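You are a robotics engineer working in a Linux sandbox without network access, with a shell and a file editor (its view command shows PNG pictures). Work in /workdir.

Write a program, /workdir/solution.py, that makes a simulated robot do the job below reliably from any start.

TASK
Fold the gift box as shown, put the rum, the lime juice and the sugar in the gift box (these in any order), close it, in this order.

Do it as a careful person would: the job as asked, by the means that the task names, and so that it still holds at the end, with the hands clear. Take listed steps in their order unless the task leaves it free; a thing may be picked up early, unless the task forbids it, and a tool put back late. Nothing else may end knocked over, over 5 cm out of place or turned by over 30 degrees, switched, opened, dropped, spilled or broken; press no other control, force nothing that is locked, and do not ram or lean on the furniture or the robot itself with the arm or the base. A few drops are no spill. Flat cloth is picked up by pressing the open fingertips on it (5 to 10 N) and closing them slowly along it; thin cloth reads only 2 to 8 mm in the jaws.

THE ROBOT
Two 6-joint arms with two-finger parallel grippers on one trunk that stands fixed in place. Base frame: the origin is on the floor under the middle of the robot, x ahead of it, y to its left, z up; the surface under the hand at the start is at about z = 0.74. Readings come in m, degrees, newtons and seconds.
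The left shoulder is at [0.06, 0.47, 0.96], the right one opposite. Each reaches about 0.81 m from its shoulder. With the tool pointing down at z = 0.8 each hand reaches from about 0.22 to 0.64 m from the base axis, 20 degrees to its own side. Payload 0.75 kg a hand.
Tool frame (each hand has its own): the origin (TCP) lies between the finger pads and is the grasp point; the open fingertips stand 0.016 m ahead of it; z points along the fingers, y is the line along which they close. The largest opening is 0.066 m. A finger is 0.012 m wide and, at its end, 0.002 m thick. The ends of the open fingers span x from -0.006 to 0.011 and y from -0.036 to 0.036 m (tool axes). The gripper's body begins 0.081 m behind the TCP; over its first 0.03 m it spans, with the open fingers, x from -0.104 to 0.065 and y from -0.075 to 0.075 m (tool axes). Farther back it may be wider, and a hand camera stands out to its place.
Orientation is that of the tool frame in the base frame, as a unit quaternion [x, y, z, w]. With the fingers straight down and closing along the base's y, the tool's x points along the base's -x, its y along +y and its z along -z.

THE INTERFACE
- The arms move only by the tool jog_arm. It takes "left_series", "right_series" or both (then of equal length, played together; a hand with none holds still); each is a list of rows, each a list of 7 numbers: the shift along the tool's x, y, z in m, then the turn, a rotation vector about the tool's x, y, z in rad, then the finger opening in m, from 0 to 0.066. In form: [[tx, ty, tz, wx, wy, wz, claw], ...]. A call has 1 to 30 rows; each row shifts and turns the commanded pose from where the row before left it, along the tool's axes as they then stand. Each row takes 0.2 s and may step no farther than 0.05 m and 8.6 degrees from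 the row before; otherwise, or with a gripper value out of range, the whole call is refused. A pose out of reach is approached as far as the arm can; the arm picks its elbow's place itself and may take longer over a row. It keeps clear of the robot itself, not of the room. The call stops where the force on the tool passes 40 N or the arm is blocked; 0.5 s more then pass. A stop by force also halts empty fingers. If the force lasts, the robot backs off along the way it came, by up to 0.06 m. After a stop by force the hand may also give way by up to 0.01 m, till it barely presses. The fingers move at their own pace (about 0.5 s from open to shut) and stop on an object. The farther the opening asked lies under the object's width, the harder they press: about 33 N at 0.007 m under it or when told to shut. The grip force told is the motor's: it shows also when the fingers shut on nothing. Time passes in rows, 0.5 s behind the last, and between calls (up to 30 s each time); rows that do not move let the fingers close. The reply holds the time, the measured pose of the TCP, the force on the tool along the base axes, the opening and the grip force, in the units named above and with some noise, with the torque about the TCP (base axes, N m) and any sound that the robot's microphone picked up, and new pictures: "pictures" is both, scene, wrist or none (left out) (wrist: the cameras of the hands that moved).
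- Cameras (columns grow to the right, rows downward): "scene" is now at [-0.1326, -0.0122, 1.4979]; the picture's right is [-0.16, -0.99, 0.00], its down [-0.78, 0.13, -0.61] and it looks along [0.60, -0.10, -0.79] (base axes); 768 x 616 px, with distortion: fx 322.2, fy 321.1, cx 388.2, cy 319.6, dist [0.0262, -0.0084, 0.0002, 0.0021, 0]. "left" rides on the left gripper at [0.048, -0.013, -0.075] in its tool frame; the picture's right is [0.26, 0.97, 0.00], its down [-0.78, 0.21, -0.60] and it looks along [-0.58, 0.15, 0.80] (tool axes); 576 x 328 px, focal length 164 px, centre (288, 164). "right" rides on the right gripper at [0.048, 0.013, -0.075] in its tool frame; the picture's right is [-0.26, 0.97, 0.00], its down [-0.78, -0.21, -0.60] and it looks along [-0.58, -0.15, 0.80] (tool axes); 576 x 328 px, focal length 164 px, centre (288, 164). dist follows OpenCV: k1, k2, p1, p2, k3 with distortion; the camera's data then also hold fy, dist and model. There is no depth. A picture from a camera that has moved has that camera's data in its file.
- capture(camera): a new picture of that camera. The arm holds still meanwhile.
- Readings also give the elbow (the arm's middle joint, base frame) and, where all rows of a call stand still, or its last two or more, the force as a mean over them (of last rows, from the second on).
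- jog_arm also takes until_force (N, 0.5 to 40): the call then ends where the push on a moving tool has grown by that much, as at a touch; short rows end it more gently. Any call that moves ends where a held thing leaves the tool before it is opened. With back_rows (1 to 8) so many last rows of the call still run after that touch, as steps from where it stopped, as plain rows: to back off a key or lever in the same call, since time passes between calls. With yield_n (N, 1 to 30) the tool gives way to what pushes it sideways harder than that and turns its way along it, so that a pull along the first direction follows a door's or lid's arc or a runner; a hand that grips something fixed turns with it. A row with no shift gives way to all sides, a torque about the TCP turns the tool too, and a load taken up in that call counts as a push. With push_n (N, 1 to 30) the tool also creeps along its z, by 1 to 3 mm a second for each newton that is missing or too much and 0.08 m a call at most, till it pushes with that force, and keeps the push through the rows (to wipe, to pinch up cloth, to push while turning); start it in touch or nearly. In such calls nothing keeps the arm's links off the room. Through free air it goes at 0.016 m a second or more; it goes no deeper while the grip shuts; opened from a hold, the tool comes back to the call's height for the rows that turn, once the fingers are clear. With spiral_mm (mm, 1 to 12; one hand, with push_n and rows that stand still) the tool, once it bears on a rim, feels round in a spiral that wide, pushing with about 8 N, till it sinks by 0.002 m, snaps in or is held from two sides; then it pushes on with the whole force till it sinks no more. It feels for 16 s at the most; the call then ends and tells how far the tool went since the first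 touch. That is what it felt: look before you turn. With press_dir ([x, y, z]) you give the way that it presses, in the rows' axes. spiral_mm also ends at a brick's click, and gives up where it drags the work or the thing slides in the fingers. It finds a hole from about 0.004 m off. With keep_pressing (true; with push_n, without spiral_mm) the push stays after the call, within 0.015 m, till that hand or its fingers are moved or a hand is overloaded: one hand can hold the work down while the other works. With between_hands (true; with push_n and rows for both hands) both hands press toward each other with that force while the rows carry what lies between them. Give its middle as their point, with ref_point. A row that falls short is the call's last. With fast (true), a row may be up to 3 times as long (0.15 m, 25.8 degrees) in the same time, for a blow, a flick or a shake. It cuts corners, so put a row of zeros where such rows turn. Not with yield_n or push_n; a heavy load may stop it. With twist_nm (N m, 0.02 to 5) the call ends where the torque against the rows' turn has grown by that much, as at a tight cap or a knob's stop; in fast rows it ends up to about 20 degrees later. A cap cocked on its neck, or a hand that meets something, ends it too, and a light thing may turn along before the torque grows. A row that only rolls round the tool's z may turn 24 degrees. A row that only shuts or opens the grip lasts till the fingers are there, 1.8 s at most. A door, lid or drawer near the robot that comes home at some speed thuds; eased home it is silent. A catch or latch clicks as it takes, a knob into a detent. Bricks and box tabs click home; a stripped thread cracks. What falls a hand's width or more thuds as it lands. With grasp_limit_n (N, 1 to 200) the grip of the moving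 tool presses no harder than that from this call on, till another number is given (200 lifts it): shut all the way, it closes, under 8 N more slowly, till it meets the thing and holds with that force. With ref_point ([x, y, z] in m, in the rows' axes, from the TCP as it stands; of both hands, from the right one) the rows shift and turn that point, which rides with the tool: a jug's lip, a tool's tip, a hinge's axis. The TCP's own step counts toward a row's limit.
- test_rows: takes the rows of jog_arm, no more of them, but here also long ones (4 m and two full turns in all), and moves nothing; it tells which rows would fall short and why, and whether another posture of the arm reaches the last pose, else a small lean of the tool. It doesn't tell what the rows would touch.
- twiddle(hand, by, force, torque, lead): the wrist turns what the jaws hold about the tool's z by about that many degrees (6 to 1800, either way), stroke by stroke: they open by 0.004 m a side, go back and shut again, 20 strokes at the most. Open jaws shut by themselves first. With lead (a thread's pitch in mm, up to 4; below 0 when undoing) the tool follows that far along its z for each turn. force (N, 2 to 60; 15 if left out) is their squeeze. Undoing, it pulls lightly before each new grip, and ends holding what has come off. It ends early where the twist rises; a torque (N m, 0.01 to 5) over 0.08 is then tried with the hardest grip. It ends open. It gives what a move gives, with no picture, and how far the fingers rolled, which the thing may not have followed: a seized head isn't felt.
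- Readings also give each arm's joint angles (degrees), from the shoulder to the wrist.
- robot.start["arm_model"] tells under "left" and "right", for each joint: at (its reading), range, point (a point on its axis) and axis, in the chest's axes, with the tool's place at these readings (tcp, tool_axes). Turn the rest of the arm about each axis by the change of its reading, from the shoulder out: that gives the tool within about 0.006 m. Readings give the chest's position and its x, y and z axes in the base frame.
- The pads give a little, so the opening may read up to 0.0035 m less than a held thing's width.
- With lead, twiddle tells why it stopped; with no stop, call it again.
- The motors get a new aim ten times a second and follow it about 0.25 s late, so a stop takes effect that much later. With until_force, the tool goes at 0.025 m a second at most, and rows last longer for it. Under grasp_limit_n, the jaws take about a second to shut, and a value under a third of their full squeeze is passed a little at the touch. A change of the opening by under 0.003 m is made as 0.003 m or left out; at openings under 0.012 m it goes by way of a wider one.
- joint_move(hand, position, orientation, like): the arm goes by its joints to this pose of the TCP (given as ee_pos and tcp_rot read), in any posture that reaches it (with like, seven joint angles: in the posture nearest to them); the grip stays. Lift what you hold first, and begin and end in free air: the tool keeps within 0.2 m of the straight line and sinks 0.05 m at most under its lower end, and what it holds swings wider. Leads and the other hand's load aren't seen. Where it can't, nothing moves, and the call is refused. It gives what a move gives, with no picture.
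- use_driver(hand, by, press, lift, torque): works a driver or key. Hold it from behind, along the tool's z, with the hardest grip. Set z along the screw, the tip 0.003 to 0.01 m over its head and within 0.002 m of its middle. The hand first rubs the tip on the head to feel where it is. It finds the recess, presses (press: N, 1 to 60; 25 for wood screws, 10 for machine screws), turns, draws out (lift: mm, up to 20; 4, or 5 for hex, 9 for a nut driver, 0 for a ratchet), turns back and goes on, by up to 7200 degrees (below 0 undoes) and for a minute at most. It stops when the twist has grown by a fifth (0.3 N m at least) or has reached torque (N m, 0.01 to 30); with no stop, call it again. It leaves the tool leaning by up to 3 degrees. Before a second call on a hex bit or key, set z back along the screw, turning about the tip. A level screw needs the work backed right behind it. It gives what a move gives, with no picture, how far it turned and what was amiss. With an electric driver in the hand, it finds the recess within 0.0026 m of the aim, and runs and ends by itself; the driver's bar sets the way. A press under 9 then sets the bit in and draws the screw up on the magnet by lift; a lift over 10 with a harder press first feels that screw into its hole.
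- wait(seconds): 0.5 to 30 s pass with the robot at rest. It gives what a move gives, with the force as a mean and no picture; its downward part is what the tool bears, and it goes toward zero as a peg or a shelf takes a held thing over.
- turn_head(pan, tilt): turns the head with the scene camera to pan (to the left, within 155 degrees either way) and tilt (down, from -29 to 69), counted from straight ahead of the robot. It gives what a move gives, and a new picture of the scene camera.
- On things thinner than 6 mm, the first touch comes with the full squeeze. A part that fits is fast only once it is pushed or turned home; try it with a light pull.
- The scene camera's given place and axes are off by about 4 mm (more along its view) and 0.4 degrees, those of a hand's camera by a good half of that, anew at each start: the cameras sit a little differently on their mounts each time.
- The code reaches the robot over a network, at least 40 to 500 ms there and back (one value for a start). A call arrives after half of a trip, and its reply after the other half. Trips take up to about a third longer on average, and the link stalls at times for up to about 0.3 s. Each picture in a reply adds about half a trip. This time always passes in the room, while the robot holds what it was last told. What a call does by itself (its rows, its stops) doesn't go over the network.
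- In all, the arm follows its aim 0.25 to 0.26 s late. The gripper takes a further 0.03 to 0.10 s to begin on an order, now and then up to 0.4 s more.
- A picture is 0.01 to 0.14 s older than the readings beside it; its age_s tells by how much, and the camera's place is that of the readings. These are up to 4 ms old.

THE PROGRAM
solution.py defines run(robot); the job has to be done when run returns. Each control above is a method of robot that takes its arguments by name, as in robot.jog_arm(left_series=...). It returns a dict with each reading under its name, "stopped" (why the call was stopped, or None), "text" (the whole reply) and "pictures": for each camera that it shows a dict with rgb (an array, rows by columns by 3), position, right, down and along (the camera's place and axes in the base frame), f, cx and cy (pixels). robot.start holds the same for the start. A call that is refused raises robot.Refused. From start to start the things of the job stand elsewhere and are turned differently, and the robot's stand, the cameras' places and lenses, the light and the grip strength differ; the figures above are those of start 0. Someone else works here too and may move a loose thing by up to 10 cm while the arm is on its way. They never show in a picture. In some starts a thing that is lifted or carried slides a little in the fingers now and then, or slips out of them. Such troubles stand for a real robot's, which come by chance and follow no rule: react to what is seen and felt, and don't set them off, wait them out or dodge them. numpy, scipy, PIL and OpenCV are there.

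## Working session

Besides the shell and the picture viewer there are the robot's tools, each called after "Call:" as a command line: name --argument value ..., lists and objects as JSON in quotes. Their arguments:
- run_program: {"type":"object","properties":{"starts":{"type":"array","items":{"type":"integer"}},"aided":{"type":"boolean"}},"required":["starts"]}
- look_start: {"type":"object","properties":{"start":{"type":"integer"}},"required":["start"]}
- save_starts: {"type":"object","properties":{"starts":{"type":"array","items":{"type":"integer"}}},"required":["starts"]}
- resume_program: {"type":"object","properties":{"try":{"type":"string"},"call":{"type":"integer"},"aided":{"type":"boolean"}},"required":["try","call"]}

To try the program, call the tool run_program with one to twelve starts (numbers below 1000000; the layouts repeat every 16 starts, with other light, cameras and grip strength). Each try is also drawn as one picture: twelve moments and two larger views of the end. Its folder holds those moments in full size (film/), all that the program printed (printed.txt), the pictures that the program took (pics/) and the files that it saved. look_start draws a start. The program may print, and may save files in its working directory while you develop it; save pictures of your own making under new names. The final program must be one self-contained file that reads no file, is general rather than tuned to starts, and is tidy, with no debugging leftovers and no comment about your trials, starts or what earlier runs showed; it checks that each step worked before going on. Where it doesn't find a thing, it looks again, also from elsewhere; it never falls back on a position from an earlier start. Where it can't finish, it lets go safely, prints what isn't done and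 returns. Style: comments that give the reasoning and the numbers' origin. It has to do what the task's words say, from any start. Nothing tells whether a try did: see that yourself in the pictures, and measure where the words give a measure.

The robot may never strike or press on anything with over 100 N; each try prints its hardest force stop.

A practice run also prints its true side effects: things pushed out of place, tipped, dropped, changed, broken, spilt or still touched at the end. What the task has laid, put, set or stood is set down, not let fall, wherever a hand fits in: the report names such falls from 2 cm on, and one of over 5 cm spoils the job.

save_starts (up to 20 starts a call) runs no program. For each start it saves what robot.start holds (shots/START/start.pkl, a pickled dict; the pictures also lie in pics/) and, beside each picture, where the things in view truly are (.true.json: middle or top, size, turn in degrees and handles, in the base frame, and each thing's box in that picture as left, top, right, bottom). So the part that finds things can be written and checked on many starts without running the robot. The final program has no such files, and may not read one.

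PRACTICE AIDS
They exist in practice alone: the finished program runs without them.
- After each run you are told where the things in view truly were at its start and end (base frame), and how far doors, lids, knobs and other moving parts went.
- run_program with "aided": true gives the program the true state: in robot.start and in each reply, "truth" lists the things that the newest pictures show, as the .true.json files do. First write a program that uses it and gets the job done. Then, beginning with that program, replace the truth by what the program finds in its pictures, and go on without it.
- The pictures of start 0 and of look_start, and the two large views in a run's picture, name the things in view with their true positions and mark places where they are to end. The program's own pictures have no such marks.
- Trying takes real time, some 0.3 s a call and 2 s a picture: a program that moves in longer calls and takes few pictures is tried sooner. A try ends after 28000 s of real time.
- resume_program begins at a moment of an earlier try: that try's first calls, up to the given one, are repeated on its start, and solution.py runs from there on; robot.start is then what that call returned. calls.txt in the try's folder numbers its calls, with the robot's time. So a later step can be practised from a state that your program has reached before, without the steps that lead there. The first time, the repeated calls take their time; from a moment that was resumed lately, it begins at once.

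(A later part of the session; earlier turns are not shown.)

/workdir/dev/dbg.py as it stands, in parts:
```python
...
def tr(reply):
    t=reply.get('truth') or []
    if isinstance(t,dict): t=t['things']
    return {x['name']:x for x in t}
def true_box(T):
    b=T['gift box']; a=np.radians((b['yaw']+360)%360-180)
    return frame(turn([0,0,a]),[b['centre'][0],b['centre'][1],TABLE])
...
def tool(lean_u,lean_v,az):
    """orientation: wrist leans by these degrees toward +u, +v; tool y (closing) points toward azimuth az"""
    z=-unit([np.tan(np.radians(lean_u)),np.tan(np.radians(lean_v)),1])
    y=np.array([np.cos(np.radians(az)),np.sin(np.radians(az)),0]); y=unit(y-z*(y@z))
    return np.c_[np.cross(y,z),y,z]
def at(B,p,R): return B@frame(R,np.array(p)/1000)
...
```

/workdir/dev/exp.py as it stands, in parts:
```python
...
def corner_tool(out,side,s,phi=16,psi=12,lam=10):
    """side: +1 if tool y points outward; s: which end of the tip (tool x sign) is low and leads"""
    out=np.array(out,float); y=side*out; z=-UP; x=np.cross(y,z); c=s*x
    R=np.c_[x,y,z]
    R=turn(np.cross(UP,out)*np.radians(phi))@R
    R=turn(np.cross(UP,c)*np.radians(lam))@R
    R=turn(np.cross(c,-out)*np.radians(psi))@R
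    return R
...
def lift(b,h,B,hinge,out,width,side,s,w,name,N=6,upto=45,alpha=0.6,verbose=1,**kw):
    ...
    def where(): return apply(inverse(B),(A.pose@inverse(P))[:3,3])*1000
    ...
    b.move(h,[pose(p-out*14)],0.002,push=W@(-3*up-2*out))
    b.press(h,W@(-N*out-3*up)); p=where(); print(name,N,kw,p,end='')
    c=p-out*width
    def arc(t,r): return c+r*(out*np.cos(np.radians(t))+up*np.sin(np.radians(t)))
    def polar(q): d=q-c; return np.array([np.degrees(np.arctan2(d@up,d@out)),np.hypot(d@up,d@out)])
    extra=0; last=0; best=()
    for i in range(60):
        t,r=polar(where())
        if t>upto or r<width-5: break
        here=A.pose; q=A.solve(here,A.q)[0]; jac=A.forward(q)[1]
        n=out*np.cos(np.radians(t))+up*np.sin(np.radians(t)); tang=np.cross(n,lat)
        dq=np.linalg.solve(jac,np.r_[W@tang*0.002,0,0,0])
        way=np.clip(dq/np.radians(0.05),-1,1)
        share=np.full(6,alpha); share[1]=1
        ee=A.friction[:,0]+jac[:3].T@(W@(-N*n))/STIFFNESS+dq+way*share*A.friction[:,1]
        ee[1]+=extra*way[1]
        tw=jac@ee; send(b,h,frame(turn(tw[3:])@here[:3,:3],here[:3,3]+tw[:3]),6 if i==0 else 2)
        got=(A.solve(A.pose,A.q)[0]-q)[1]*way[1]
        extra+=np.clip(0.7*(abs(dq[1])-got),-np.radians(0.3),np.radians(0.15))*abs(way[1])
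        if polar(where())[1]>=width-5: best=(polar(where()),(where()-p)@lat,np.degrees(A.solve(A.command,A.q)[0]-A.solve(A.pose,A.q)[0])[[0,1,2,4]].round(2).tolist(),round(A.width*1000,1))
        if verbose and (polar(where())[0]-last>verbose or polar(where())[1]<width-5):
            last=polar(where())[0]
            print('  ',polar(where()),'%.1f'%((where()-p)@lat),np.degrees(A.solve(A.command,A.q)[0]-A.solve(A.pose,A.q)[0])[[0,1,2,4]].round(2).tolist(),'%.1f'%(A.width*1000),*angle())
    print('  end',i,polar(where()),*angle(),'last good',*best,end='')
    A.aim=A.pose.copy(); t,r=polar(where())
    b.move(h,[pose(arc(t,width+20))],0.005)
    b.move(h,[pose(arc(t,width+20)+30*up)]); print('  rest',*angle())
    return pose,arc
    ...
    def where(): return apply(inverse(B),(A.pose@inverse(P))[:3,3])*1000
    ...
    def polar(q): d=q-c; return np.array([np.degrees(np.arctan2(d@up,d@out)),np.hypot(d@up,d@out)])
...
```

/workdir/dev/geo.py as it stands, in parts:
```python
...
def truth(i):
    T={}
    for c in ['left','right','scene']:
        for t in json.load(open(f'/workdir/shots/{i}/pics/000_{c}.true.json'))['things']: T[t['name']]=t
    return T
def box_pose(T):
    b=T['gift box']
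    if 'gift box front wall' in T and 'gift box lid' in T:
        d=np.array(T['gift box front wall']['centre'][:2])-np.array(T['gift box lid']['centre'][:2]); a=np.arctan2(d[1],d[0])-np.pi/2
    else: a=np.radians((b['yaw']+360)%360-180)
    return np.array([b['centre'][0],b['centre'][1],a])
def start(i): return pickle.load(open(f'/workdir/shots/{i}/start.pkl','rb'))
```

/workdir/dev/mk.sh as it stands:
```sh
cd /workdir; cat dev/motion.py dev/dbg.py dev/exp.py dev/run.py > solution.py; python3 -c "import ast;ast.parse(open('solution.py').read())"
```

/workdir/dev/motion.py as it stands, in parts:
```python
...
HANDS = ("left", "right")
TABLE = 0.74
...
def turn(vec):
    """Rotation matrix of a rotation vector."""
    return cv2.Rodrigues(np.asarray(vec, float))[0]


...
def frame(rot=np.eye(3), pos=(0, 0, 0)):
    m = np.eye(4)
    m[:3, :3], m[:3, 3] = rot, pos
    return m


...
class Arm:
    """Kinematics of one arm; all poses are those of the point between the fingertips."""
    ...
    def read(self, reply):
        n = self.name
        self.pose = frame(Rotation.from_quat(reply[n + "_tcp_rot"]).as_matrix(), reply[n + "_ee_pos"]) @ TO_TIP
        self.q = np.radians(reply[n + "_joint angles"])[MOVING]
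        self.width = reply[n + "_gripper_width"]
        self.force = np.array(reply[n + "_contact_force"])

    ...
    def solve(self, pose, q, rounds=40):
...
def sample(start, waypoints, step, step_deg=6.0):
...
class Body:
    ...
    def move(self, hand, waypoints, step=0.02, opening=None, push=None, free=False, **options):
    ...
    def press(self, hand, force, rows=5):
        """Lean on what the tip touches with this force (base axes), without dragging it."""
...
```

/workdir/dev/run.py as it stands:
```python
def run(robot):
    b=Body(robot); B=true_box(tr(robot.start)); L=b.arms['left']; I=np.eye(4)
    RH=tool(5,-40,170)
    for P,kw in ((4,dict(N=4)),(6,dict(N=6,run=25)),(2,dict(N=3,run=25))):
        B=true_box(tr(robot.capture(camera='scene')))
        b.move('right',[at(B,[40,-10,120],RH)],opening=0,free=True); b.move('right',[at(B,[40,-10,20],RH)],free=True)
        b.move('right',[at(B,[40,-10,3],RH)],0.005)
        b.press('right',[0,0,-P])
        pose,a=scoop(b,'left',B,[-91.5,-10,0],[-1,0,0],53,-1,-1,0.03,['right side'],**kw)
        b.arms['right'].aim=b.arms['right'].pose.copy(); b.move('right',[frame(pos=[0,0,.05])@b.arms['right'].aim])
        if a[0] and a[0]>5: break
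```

Call:
run_program --starts '[2]' --aided true

```text
start 2: the program crashed; ended at 5 s after 2 calls; force stops 0; side effects: none; picture: runs/028_start2/film.png
truly, at the start (base frame, m): gift box middle [0.467, 0.046, 0.741], turned -170.0 degrees; rum middle [0.461, 0.421, 0.751], turned 130.0 degrees; gift box inside top [0.467, 0.044, 0.743], turned -170.0 degrees; lime juice middle [0.501, -0.428, 0.75], turned -160.0 degrees; sugar middle [0.352, -0.358, 0.751], turned 93.0 degrees; gift box right front ear middle [0.329, 0.146, 0.741], turned to -0.0 degrees (shut 90.0, open 0.0); gift box right lid wing middle [0.403, -0.214, 0.741], turned to 0.0 degrees (shut 90.0, open 0.0); gift box right side middle [0.351, 0.025, 0.741], turned to 0.0 degrees (shut 90.0, open 0.0); gift box right back ear middle [0.372, -0.096, 0.741], turned to 0.0 degrees (shut 90.0, open 0.0); gift box lid middle [0.509, -0.192, 0.741], turned to 0.0 degrees (shut 90.0, open 0.0); gift box front wall middle [0.446, 0.167, 0.741], turned to -0.0 degrees (shut 90.0, open 0.0); gift box wall top middle [0.44, 0.196, 0.741], turned to -0.0 degrees (shut 90.0, open 0.0); gift box inner wall middle [0.435, 0.225, 0.741], turned to -0.0 degrees (shut 90.0, open 0.0); gift box lid flap middle [0.528, -0.304, 0.741], turned to 0.0 degrees (shut 90.0, open 0.0); gift box back wall middle [0.488, -0.076, 0.741], turned to -0.0 degrees (shut 90.0, open 0.0); gift box left lid wing middle [0.616, -0.177, 0.741], turned to 0.0 degrees (shut 90.0, open 0.0)
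truly, at the end (base frame, m): gift box middle [0.467, 0.046, 0.741], turned -170.0 degrees; rum middle [0.461, 0.421, 0.751], turned 130.0 degrees; gift box inside top [0.467, 0.044, 0.743], turned -170.0 degrees; lime juice middle [0.501, -0.428, 0.75], turned -160.0 degrees; sugar middle [0.352, -0.358, 0.751], turned 93.0 degrees; gift box left side middle [0.583, 0.066, 0.741], turned to 0.0 degrees (shut 90.0, open 0.0); gift box back wall middle [0.488, -0.076, 0.741], turned to -0.0 degrees (shut 90.0, open 0.0); gift box left back ear middle [0.604, -0.055, 0.741], turned to 0.0 degrees (shut 90.0, open 0.0); gift box front wall middle [0.446, 0.167, 0.741], turned to -0.0 degrees (shut 90.0, open 0.0); gift box right side middle [0.351, 0.025, 0.741], turned to 0.0 degrees (shut 90.0, open 0.0); gift box left front ear middle [0.562, 0.187, 0.741], turned to -0.0 degrees (shut 90.0, open 0.0); gift box right back ear middle [0.372, -0.096, 0.741], turned to 0.0 degrees (shut 90.0, open 0.0); gift box wall top middle [0.44, 0.196, 0.741], turned to -0.0 degrees (shut 90.0, open 0.0); gift box inner wall middle [0.435, 0.225, 0.741], turned to -0.0 degrees (shut 90.0, open 0.0); gift box right front ear middle [0.329, 0.146, 0.741], turned to -0.0 degrees (shut 90.0, open 0.0); gift box lid middle [0.509, -0.192, 0.741], turned to 0.0 degrees (shut 90.0, open 0.0)
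truly, parts that move: gift box right front ear turns from 90 (shut) to 0 (open) degrees: -0 at the start, -0 to -0 on the way, -0 at the end; gift box right lid wing turns from 90 (shut) to 0 (open) degrees: 0 at the start, 0 to 0 on the way, 0 at the end; gift box right side turns from 90 (shut) to 0 (open) degrees: 0 at the start, 0 to 0 on the way, 0 at the end; gift box right back ear turns from 90 (shut) to 0 (open) degrees: 0 at the start, 0 to 0 on the way, 0 at the end; gift box lid turns from 90 (shut) to 0 (open) degrees: 0 at the start, 0 to 0 on the way, 0 at the end; gift box front wall turns from 90 (shut) to 0 (open) degrees: -0 at the start, -0 to -0 on the way, -0 at the end; gift box wall top turns from 90 (shut) to 0 (open) degrees: -0 at the start, -0 to -0 on the way, -0 at the end; gift box inner wall turns from 90 (shut) to 0 (open) degrees: -0 at the start, -0 to -0 on the way, -0 at the end
Traceback (most recent call last):
  File "solution.py", line 355, in run
    b.move('right',[at(B,[40,-10,120],RH)],opening=0,free=True); b.move('right',[at(B,[40,-10,20],RH)],free=True)
    ~~~~~~^^^^^^^^^^^^^^^^^^^^^^^^^^^^^^^^^^^^^^^^^^^^^^^^^^^^^
  File "solution.py", line 183, in move
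    self.play(hand, commands, **options)
    ~~~~~~~~~^^^^^^^^^^^^^^^^^^^^^^^^^^^
  File "solution.py", line 172, in play
    raise RuntimeError(str((self.reply["stopped"], short)))
RuntimeError: (None, ['row 19 (row 19: joint 2 at its end (1 is at the shoulder); short by 0.024 m and 6.0 degrees)'])
```

```bash
cd /workdir; sed -i 's/\[40,-10,120\]/[10,-25,80]/; s/\[40,-10,/[10,-25,/g; s/RH=tool(5,-40,170)/RH=tool(0,-42,170)/; s/\[-91.5,-10,0\]/[-91.5,-20,0]/' dev/run.py; sh dev/mk.sh
```

```text
(no output)
```

Call:
run_program --starts '[2]' --aided true

```text
start 2: the program ran to its end; ended at 72 s after 45 calls; force stops 0; side effects: none; picture: runs/029_start2/film.png
truly, at the start (base frame, m): gift box middle [0.467, 0.046, 0.741], turned -170.0 degrees; rum middle [0.461, 0.421, 0.751], turned 130.0 degrees; gift box inside top [0.467, 0.044, 0.743], turned -170.0 degrees; lime juice middle [0.501, -0.428, 0.75], turned -160.0 degrees; sugar middle [0.352, -0.358, 0.751], turned 93.0 degrees; gift box right front ear middle [0.329, 0.146, 0.741], turned to -0.0 degrees (shut 90.0, open 0.0); gift box right lid wing middle [0.403, -0.214, 0.741], turned to 0.0 degrees (shut 90.0, open 0.0); gift box right side middle [0.351, 0.025, 0.741], turned to 0.0 degrees (shut 90.0, open 0.0); gift box right back ear middle [0.372, -0.096, 0.741], turned to 0.0 degrees (shut 90.0, open 0.0); gift box lid middle [0.509, -0.192, 0.741], turned to 0.0 degrees (shut 90.0, open 0.0); gift box front wall middle [0.446, 0.167, 0.741], turned to -0.0 degrees (shut 90.0, open 0.0); gift box wall top middle [0.44, 0.196, 0.741], turned to -0.0 degrees (shut 90.0, open 0.0); gift box inner wall middle [0.435, 0.225, 0.741], turned to -0.0 degrees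 (shut 90.0, open 0.0); gift box lid flap middle [0.528, -0.304, 0.741], turned to 0.0 degrees (shut 90.0, open 0.0); gift box back wall middle [0.488, -0.076, 0.741], turned to -0.0 degrees (shut 90.0, open 0.0); gift box left lid wing middle [0.616, -0.177, 0.741], turned to 0.0 degrees (shut 90.0, open 0.0)
truly, at the end (base frame, m): gift box middle [0.478, 0.044, 0.741], turned -168.0 degrees; rum middle [0.461, 0.421, 0.751], turned 130.0 degrees; gift box inside top [0.478, 0.042, 0.743], turned -168.0 degrees; lime juice middle [0.501, -0.428, 0.75], turned -160.0 degrees; sugar middle [0.352, -0.358, 0.751], turned 93.0 degrees; gift box right side middle [0.363, 0.019, 0.742], turned to 0.1 degrees (shut 90.0, open 0.0); gift box back wall middle [0.504, -0.076, 0.741], turned to 0.0 degrees (shut 90.0, open 0.0); gift box right back ear middle [0.389, -0.101, 0.742], turned to 0.1 degrees (shut 90.0, open 0.0); gift box left side middle [0.594, 0.069, 0.742], turned to 0.2 degrees (shut 90.0, open 0.0); gift box right front ear middle [0.337, 0.139, 0.742], turned to 0.0 degrees (shut 90.0, open 0.0); gift box left back ear middle [0.619, -0.051, 0.742], turned to 0.2 degrees (shut 90.0, open 0.0); gift box front wall middle [0.452, 0.165, 0.742], turned to 0.0 degrees (shut 90.0, open 0.0); gift box wall top middle [0.446, 0.194, 0.742], turned to -0.0 degrees (shut 90.0, open 0.0); gift box left front ear middle [0.568, 0.189, 0.742], turned to 0.0 degrees (shut 90.0, open 0.0); gift box lid middle [0.529, -0.192, 0.742], turned to -0.0 degrees (shut 90.0, open 0.0); gift box inner wall middle [0.439, 0.222, 0.742], turned to -0.0 degrees (shut 90.0, open 0.0)
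truly, parts that move: gift box right front ear turns from 90 (shut) to 0 (open) degrees: -0 at the start, -0 to -0 on the way, 0 at the end; gift box right lid wing turns from 90 (shut) to 0 (open) degrees: 0 at the start, 0 to 0 on the way, 0 at the end; gift box right side turns from 90 (shut) to 0 (open) degrees: 0 at the start, 0 to 0.3 on the way, 0.1 at the end; gift box right back ear turns from 90 (shut) to 0 (open) degrees: 0 at the start, 0 to 0.1 on the way, 0.1 at the end; gift box lid turns from 90 (shut) to 0 (open) degrees: 0 at the start, 0 to 0 on the way, -0 at the end; gift box front wall turns from 90 (shut) to 0 (open) degrees: -0 at the start, -0 to 0.2 on the way, 0 at the end; gift box wall top turns from 90 (shut) to 0 (open) degrees: -0 at the start, -0 to -0 on the way, -0 at the end; gift box inner wall turns from 90 (shut) to 0 (open) degrees: -0 at the start, -0 to -0 on the way, -0 at the end
4 28 35 {} [-143.7  -20.4   -2. ] w30.5 end [-97.1 -17.3  26.2] w30.0 0.3 (array([4.1, 0.3]), -170.0) rest 0.3
6 28 25 {} [-143.4  -21.7   -1.9] w31.0 end [-101.1  -21.3   30.6] w30.0 0.0 (array([ 5.9, -1. ]), -169.0) rest 0.0
3 28 25 {} [-143.   -23.6   -2. ] w30.5 end [-108.4  -22.4   24.4] w30.0 0.1 (array([ 6.1, -0.2]), -168.0) rest 0.1
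```

```bash
cd /workdir; python3 - <<'EOF'
import sys; sys.path.insert(0,'dev')
from geo import *
for i in range(16):
    T=truth(i); x,y,a=box_pose(T)
    u=np.array([np.cos(a),np.sin(a)]); v=np.array([-np.sin(a),np.cos(a)]); c=np.array([x,y])
    def off(sh,p,d):
        r=p-np.array(sh); n=np.linalg.norm(r); r/=n; return '%4d(%.2f)'%(np.degrees(np.arctan2(r[0]*d[1]-r[1]*d[0],r@d)),n)
    print(i,'%.3f %.3f %4.0f'%(x,y,np.degrees(a)),'L near',off((.06,.47),c-.145*u+.07*v,u),'R near',off((.06,-.47),c-.145*u-.07*v,u),'L IW',off((.06,.47),c+.208*v,-v),' '.join('%s %.2f,%.2f,%d'%(n[:3],*T[n]['centre'][:2],T[n]['yaw']) for n in ('rum','lime juice','sugar') if n in T))
EOF
```

```text
0 0.375 -0.069   13 L near   85(0.53) R near  -44(0.35) L IW  -25(0.43) rum 0.31,0.32,140 lim 0.27,-0.44,-178 sug 0.51,-0.51,-35
1 0.311 0.087   11 L near   84(0.35) R near  -64(0.48) L IW  -39(0.28) rum 0.40,0.34,69 lim 0.53,-0.34,23 sug 0.29,-0.40,91
2 0.467 0.046   10 L near   66(0.46) R near  -46(0.50) L IW  -49(0.43) rum 0.46,0.42,130 lim 0.50,-0.43,-160 sug 0.35,-0.36,93
3 0.406 0.180   10 L near   62(0.31) R near  -58(0.60) L IW  -64(0.32) rum 0.44,0.47,61 lim 0.55,-0.37,36 sug 0.32,-0.22,-130
4 0.354 0.116   20 L near   88(0.36) R near  -48(0.50) L IW  -34(0.27) rum 0.67,0.35,132 lim 0.55,-0.36,116 sug 0.42,-0.32,-66
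5 0.308 0.027  -18 L near   49(0.36) R near  -97(0.48) L IW  -70(0.40) rum 0.58,0.32,-109 lim 0.56,-0.33,-9 sug 0.34,-0.36,-97
6 0.310 -0.081  -18 L near   55(0.46) R near  -93(0.38) L IW  -59(0.47) rum 0.45,0.31,176 lim 0.48,-0.39,-163 sug 0.37,-0.46,-113
7 0.445 0.128  -20 L near   19(0.35) R near  -88(0.62) L IW  -92(0.48) rum 0.42,0.42,18 lim 0.71,-0.38,52 sug 0.42,-0.34,54
8 0.431 0.099  -34 L near    4(0.37) R near -104(0.63) L IW -101(0.53) rum 0.30,0.51,49 lim 0.48,-0.23,-150 sug 0.36,-0.39,-129
9 0.406 0.096   -0 L near   56(0.36) R near  -68(0.54) L IW  -64(0.38) rum 0.67,0.40,123 lim 0.61,-0.44,69 sug 0.33,-0.39,-136
10 0.432 0.045  -23 L near   26(0.40) R near  -89(0.55) L IW  -85(0.51) rum 0.53,0.48,-114 lim 0.51,-0.31,28 sug 0.30,-0.40,179
11 0.338 0.080  -19 L near   40(0.32) R near  -96(0.54) L IW  -79(0.40) rum 0.36,0.43,-108 lim 0.55,-0.47,-152 sug 0.40,-0.42,-164
12 0.366 0.044  -27 L near   28(0.36) R near -101(0.54) L IW  -85(0.47) rum 0.60,0.41,-18 lim 0.48,-0.36,154 sug 0.29,-0.41,14
13 0.405 0.076  -16 L near   35(0.36) R near  -86(0.55) L IW  -80(0.45) rum 0.38,0.39,42 lim 0.51,-0.31,105 sug 0.29,-0.42,164
14 0.340 0.096   26 L near   97(0.39) R near  -42(0.48) L IW  -20(0.27) rum 0.30,0.40,-36 lim 0.56,-0.34,31 sug 0.36,-0.37,12
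15 0.399 0.014  -23 L near   32(0.41) R near  -92(0.51) L IW  -80(0.50) rum 0.54,0.34,46 lim 0.42,-0.42,27 sug 0.39,-0.55,169
```

```bash
cd /workdir; python3 - <<'EOF'
s=open('dev/exp.py').read()
s=s.replace("if polar(where())[1]>=width-5: best=","if polar(where())[1]>=width-1.5: best=").replace("(where()-p)@lat,np.degrees","round((where()-p)@lat,1),np.degrees").replace("if t>upto or r<width-5: break","if t>upto or r<width-4: break")
open('dev/exp.py','w').write(s)
EOF
cat > dev/run.py <<'EOF'
def run(robot):
    b=Body(robot); B=true_box(tr(robot.start)); L=b.arms['left']; I=np.eye(4)
    RH=tool(0,-48,170)
    b.move('left',[frame(pos=[-0.05,.15,0])@L.aim],free=True)
    b.move('right',[at(B,[10,-10,80],RH)],opening=0,free=True); b.move('right',[at(B,[10,-10,20],RH)],free=True)
    b.move('right',[at(B,[10,-10,3],RH)],0.005)
    b.press('right',[0,0,-15])
    for s,kw in ((-1,dict(N=6)),(-1,dict(N=11)),(1,dict(N=6,psi=20)),(-1,dict(N=6,phi=3,psi=8,lam=5)),(-1,dict(N=6,phi=-5,psi=8,lam=5)),(-1,dict(N=6,phi=10,psi=0,lam=3)),(-1,dict(N=6,phi=32))):
        B=true_box(tr(robot.capture(camera='scene')))
        pose,arc=lift(b,'left',B,[-91.5,10,0],[-1,0,0],53,-1,s,0.0 if kw.get('phi',9)<0 and 0 else 0.03,['right side'],verbose=0,upto=30,**kw)
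EOF
sh dev/mk.sh; cat > dev/off.py <<'EOF'
import sys; sys.path.insert(0,'/workdir/dev')
exec(open('/workdir/dev/motion.py').read()); exec(open('/workdir/dev/dbg.py').read()); exec(open('/workdir/dev/exp.py').read())
import geo
def arms(i): s=geo.start(i); return {h:Arm(h,s) for h in HANDS}
def boxB(i): x,y,a=geo.box_pose(geo.truth(i)); return frame(turn([0,0,a]),[x,y,TABLE])
def reach(A,pose):
    q=A.q
    for p in sample(A.pose,[pose],0.03): q,m=A.solve(p,q)
    return np.degrees(q).round(0),round(m,4)
EOF
python3 - <<'EOF'
exec(open('/workdir/dev/off.py').read())
a=arms(8);B=boxB(8); print(np.degrees(a['left'].limits).tolist())
print(reach(a['right'],at(B,[10,-10,80],tool(0,-48,170))),reach(a['right'],at(B,[10,-10,0],tool(0,-48,170))))
for s in (1,-1): print(reach(a['left'],at(B,[-150,10,0],corner_tool([-1,0,0],-1,s))))
a=arms(2);B=boxB(2);print(reach(a['right'],at(B,[40,-10,120],tool(5,-40,170))))
EOF
```

```text
[[-175.0, 175.0], [-104.0, 70.0], [2.0, 178.0], [-175.0, 175.0], [-105.00000000000001, 126.0], [-175.0, 175.0]]
(array([56., 46., 77.,  1.,  9.,  6.]), np.float64(0.0)) (array([56., 56., 75.,  6.,  1.,  1.]), np.float64(0.0))
(array([  42.,   24.,  128.,   41.,   16., -131.]), np.float64(0.0))
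(array([ 58.,  27., 122., -38.,  29., -22.]), np.float64(0.0))
(array([ 38.,  62.,  27.,  37.,  74., -61.]), np.float64(0.0558))
```

```bash
cd /workdir; sed -i 's/RH=tool(0,-48,170)/RH=tool(0,-38,170)/; s/\[10,-10,80\]/[10,-10,60]/' dev/run.py; sh dev/mk.sh; python3 - <<'EOF'
exec(open('/workdir/dev/off.py').read())
a=arms(8);B=boxB(8)
print(reach(a['right'],at(B,[10,-10,60],tool(0,-38,170))),reach(a['right'],at(B,[10,-10,-20],tool(0,-38,170))))
EOF
```

```text
(array([56., 50., 67.,  0., 25.,  7.]), np.float64(0.0)) (array([56., 60., 65.,  0., 18.,  7.]), np.float64(0.0))
```

Call:
run_program --starts '[8]' --aided true

```text
start 8: the program crashed; ended at 24 s after 12 calls; force stops 1, the hardest at 40 N; side effects: kit box is still touched; picture: runs/030_start8/film.png
truly, at the start (base frame, m): gift box middle [0.431, 0.099, 0.741], turned 146.0 degrees; rum middle [0.298, 0.509, 0.751], turned 49.0 degrees; gift box inside top [0.43, 0.097, 0.743], turned 146.0 degrees; lime juice middle [0.48, -0.233, 0.75], turned -150.0 degrees; sugar middle [0.364, -0.393, 0.751], turned -129.0 degrees; gift box lid middle [0.297, -0.102, 0.741], turned to 0.0 degrees (shut 90.0, open 0.0); gift box left lid wing middle [0.384, -0.165, 0.741], turned to 0.0 degrees (shut 90.0, open 0.0); gift box lid flap middle [0.234, -0.196, 0.741], turned to 0.0 degrees (shut 90.0, open 0.0); gift box back wall middle [0.362, -0.004, 0.741], turned to -0.0 degrees (shut 90.0, open 0.0); gift box left back ear middle [0.461, -0.069, 0.741], turned to 0.0 degrees (shut 90.0, open 0.0); gift box right lid wing middle [0.205, -0.045, 0.741], turned to 0.0 degrees (shut 90.0, open 0.0); gift box right side middle [0.333, 0.164, 0.741], turned to 0.0 degrees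 (shut 90.0, open 0.0); gift box right back ear middle [0.265, 0.063, 0.741], turned to 0.0 degrees (shut 90.0, open 0.0); gift box right front ear middle [0.401, 0.266, 0.741], turned to -0.0 degrees (shut 90.0, open 0.0); gift box front wall middle [0.5, 0.201, 0.741], turned to -0.0 degrees (shut 90.0, open 0.0); gift box wall top middle [0.516, 0.226, 0.741], turned to -0.0 degrees (shut 90.0, open 0.0)
truly, at the end (base frame, m): gift box middle [0.437, 0.098, 0.741], turned 146.0 degrees; rum middle [0.298, 0.509, 0.751], turned 49.0 degrees; gift box inside top [0.436, 0.097, 0.743], turned 146.0 degrees; lime juice middle [0.48, -0.233, 0.75], turned -150.0 degrees; sugar middle [0.364, -0.393, 0.751], turned -129.0 degrees; gift box right side middle [0.339, 0.164, 0.742], turned to 0.1 degrees (shut 90.0, open 0.0); gift box back wall middle [0.369, -0.004, 0.741], turned to 0.0 degrees (shut 90.0, open 0.0); gift box right front ear middle [0.407, 0.266, 0.742], turned to 0.1 degrees (shut 90.0, open 0.0); gift box left side middle [0.535, 0.033, 0.742], turned to 0.1 degrees (shut 90.0, open 0.0); gift box right back ear middle [0.271, 0.062, 0.742], turned to 0.1 degrees (shut 90.0, open 0.0); gift box front wall middle [0.506, 0.201, 0.742], turned to 0.1 degrees (shut 90.0, open 0.0); gift box left back ear middle [0.467, -0.069, 0.742], turned to 0.4 degrees (shut 90.0, open 0.0); gift box wall top middle [0.522, 0.226, 0.742], turned to -0.0 degrees (shut 90.0, open 0.0); gift box left front ear middle [0.603, 0.135, 0.742], turned to 0.0 degrees (shut 90.0, open 0.0); gift box inner wall middle [0.538, 0.25, 0.742], turned to -0.0 degrees (shut 90.0, open 0.0); gift box lid middle [0.303, -0.103, 0.741], turned to 0.0 degrees (shut 90.0, open 0.0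)
truly, parts that move: gift box lid turns from 90 (shut) to 0 (open) degrees: 0 at the start, -0.1 to 0 on the way, 0 at the end; gift box left lid wing turns from 90 (shut) to 0 (open) degrees: 0 at the start, 0 to 0 on the way, 0 at the end; gift box lid flap turns from 90 (shut) to 0 (open) degrees: 0 at the start, 0 to 0 on the way, 0 at the end; gift box back wall turns from 90 (shut) to 0 (open) degrees: -0 at the start, -0 to 0.1 on the way, 0 at the end; gift box left back ear turns from 90 (shut) to 0 (open) degrees: 0 at the start, 0 to 0.4 on the way, 0.4 at the end; gift box right lid wing turns from 90 (shut) to 0 (open) degrees: 0 at the start, 0 to 0 on the way, 0 at the end; gift box right side turns from 90 (shut) to 0 (open) degrees: 0 at the start, 0 to 0.1 on the way, 0.1 at the end; gift box right back ear turns from 90 (shut) to 0 (open) degrees: 0 at the start, 0 to 0.1 on the way, 0.1 at the end
Traceback (most recent call last):
  File "solution.py", line 359, in run
    pose,arc=lift(b,'left',B,[-91.5,10,0],[-1,0,0],53,-1,s,0.0 if kw.get('phi',9)<0 and 0 else 0.03,['right side'],verbose=0,upto=30,**kw)
             ~~~~^^^^^^^^^^^^^^^^^^^^^^^^^^^^^^^^^^^^^^^^^^^^^^^^^^^^^^^^^^^^^^^^^^^^^^^^^^^^^^^^^^^^^^^^^^^^^^^^^^^^^^^^^^^^^^^^^^^^^^^^^
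  File "solution.py", line 259, in lift
    b.press(h,W@(-N*out-3*up)); p=where(); print(name,N,kw,p,end='')
    ~~~~~~~^^^^^^^^^^^^^^^^^^^
  File "solution.py", line 197, in press
    raise RuntimeError(self.reply["stopped"])
RuntimeError: stopped in row 5 (right hand): the force on the tool passed its limit at 40 N (the readings are from after the stop); the commanded pose is now the measured one
```

```bash
cd /workdir && ls && ls dev && cat dev/motion.py
```

```text
dev
pics
runs
shots
solution.py
start0
an1.py
an2.py
base0.py
dbg.py
exp.py
geo.py
kin0.py
mk.sh
motion.py
off.py
pr.sh
run.py
sheet.py
import numpy as np
import cv2
from scipy.spatial.transform import Rotation

HANDS = ("left", "right")
TABLE = 0.74
TIP = 0.016
OPEN = 0.066


def turn(vec):
    """Rotation matrix of a rotation vector."""
    return cv2.Rodrigues(np.asarray(vec, float))[0]


def turn_between(a, b):
    """Rotation vector (outer axes) that takes orientation a to orientation b."""
    return Rotation.from_matrix(b @ a.T).as_rotvec()


def unit(v):
    v = np.asarray(v, float)
    return v / np.linalg.norm(v)


def frame(rot=np.eye(3), pos=(0, 0, 0)):
    m = np.eye(4)
    m[:3, :3], m[:3, 3] = rot, pos
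    return m


def inverse(m):
    return frame(m[:3, :3].T, -m[:3, :3].T @ m[:3, 3])


def apply(m, points):
    return np.asarray(points, float) @ m[:3, :3].T + m[:3, 3]


def blend(a, b, s):
    return frame(turn(s * turn_between(a[:3, :3], b[:3, :3])) @ a[:3, :3], a[:3, 3] + s * (b[:3, 3] - a[:3, 3]))


def gap(a, b):
    return np.linalg.norm(a[:3, 3] - b[:3, 3]), np.degrees(np.linalg.norm(turn_between(a[:3, :3], b[:3, :3])))


TO_TIP = frame(pos=(0, 0, TIP))
MOVING = [0, 1, 3, 4, 5, 6]
STIFFNESS = np.array([155.0, 155, 155, 80, 80, 80])


class Arm:
    """Kinematics of one arm; all poses are those of the point between the fingertips."""

    def __init__(self, name, start):
        self.name = name
        model, chest = start["arm_model"][name], np.array(start["chest position"])
        self.axes = np.array([unit(model["axis"][j]) for j in MOVING])
        self.points = np.array(model["point"])[MOVING] + chest
        self.q0 = np.radians(model["at"])[MOVING]
        self.limits = np.radians(model["range"])[MOVING]
        u, _, vt = np.linalg.svd(np.array(model["tool_axes"]).T)
        self.home = frame(u @ vt, np.array(model["tcp"]) + chest) @ TO_TIP
        self.friction = np.radians([[0, -0.4, 0, 0, -0.2, 0], [0.2, 1.15, 0.58, 0.25, 0.35, 0.25]]).T.copy()
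        self.doubt = np.tile(np.diag(np.radians([0.5, 0.15]) ** 2), (6, 1, 1))
        self.travel = np.zeros(6)
        self.read(start)
        self.command = self.pose.copy()
        self.aim = self.pose.copy()
        self.slack, self.load, self.push = np.zeros(6), np.zeros(6), np.zeros(3)
        self.opening = float(np.clip(self.width, 0, OPEN))

    def read(self, reply):
        n = self.name
        self.pose = frame(Rotation.from_quat(reply[n + "_tcp_rot"]).as_matrix(), reply[n + "_ee_pos"]) @ TO_TIP
        self.q = np.radians(reply[n + "_joint angles"])[MOVING]
        self.width = reply[n + "_gripper_width"]
        self.force = np.array(reply[n + "_contact_force"])

    def forward(self, q):
        rot, pos, axes, points = np.eye(3), np.zeros(3), [], []
        for axis, point, angle in zip(self.axes, self.points, q - self.q0):
            axes.append(rot @ axis)
            points.append(rot @ point + pos)
            step = turn(axis * angle)
            pos = pos + rot @ (point - step @ point)
            rot = rot @ step
        pose, axes, points = frame(rot, pos) @ self.home, np.array(axes), np.array(points)
        return pose, np.vstack([np.cross(axes, pose[:3, 3] - points).T, axes.T]), points

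    def solve(self, pose, q, rounds=40):
        for _ in range(rounds):
            now, jac, _ = self.forward(q)
            miss = np.r_[pose[:3, 3] - now[:3, 3], cv2.Rodrigues(pose[:3, :3] @ now[:3, :3].T)[0].ravel()]
            if np.abs(miss).max() < 2e-5:
                break
            step = np.linalg.solve(jac.T @ jac + 1e-5 * np.eye(6), jac.T @ miss)
            q = np.clip(q + step * min(1, 0.3 / np.abs(step).max()), *self.limits.T)
        return q, np.abs(miss).max()

    def lead(self, poses, forces):
        """Commands that make the joints follow these poses and push with these forces."""
        q = self.solve(self.aim, self.q)[0]
        commands = []
        for pose, force in zip(poses, forces):
            new = self.solve(pose, q)[0]
            jac = self.forward(new)[1]
            load = jac[:3].T @ force / STIFFNESS
            self.slack = np.clip(self.slack + 12 * (new - q) + 3 * (load - self.load), -self.friction[:, 1], self.friction[:, 1])
            self.travel = np.where((new - q) * self.travel >= 0, self.travel, 0) + new - q
            self.load = load
            twist = jac @ (self.friction[:, 0] + self.slack + load)
            commands.append(frame(turn(twist[3:]) @ pose[:3, :3], pose[:3, 3] + twist[:3]))
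            q = new
        return commands

    def learn(self, moved):
        """After a move through free air, what each joint lags is its friction plus its unbalanced weight."""
        lag = self.solve(self.command, self.q)[0] - self.solve(self.pose, self.q)[0]
        for j in range(6):
            self.doubt[j] += np.diag(np.radians([0.3, 0.03]) ** 2) * min(1.0, moved / 0.15)
            if abs(self.travel[j]) < np.radians(1.0) or (j in (3, 5) and abs(self.q[4]) < 0.25):
                continue
            seen = np.array([1.0, np.sign(self.travel[j])])
            gain = self.doubt[j] @ seen / (seen @ self.doubt[j] @ seen + np.radians(0.13) ** 2)
            self.friction[j] += gain * (lag[j] - seen @ self.friction[j])
            self.doubt[j] -= np.outer(gain, seen @ self.doubt[j])
        self.friction[:, 1] = np.maximum(self.friction[:, 1], np.radians(0.05))

    def rows(self, commands, openings):
        rows, last = [], self.command @ inverse(TO_TIP)
        for command, opening in zip(commands, openings):
            now = command @ inverse(TO_TIP)
            step = inverse(last) @ now
            rows.append([*map(float, step[:3, 3]), *map(float, Rotation.from_matrix(step[:3, :3]).as_rotvec()), float(opening)])
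            last = now
        return rows


def sample(start, waypoints, step, step_deg=6.0):
    poses = []
    for end in waypoints:
        dist, angle = gap(start, end)
        n = max(1, int(np.ceil(max(dist / step, angle / step_deg) - 1e-6)))
        poses += [blend(start, end, (i + 1) / n) for i in range(n)]
        start = end
    return poses


class Body:
    def __init__(self, robot):
        self.robot = robot
        self.reply = robot.start
        self.arms = {h: Arm(h, robot.start) for h in HANDS}

    def take(self, reply):
        self.reply = reply
        for arm in self.arms.values():
            arm.read(reply)
        return reply

    def play(self, hand, commands, **options):
        arm = self.arms[hand]
        commands = sample(arm.command, commands, 0.04, 8.0)
        for i in range(0, len(commands), 30):
            part = commands[i:i + 30]
            self.take(self.robot.jog_arm(**{hand + "_series": arm.rows(part, [arm.opening] * len(part))}, **options))
            arm.command = part[-1]
            short = [v for k, v in self.reply.items() if "out of reach" in k]
            if self.reply["stopped"] or short:
                raise RuntimeError(str((self.reply["stopped"], short)))

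    def move(self, hand, waypoints, step=0.02, opening=None, push=None, free=False, **options):
        arm = self.arms[hand]
        poses = sample(arm.aim, waypoints, step)
        moved = gap(arm.aim, poses[-1])[0]
        if opening is not None:
            arm.opening = opening
        forces = [np.zeros(3) if push is None else push(p) if callable(push) else np.array(push, float) for p in poses]
        commands = arm.lead(poses, forces)
        arm.aim = poses[-1]
        self.play(hand, commands, **options)
        if free:
            arm.learn(moved)
        return self.reply

    def press(self, hand, force, rows=5):
        """Lean on what the tip touches with this force (base axes), without dragging it."""
        arm = self.arms[hand]
        arm.aim = arm.pose.copy()
        goal = arm.lead([arm.aim], [np.array(force, float)])[0]
        part = [blend(arm.command, goal, (i + 1) / rows) for i in range(rows)]
        self.take(self.robot.jog_arm(**{hand + "_series": arm.rows(part, [arm.opening] * rows)}))
        arm.command = goal
        if self.reply["stopped"]:
            raise RuntimeError(self.reply["stopped"])
```

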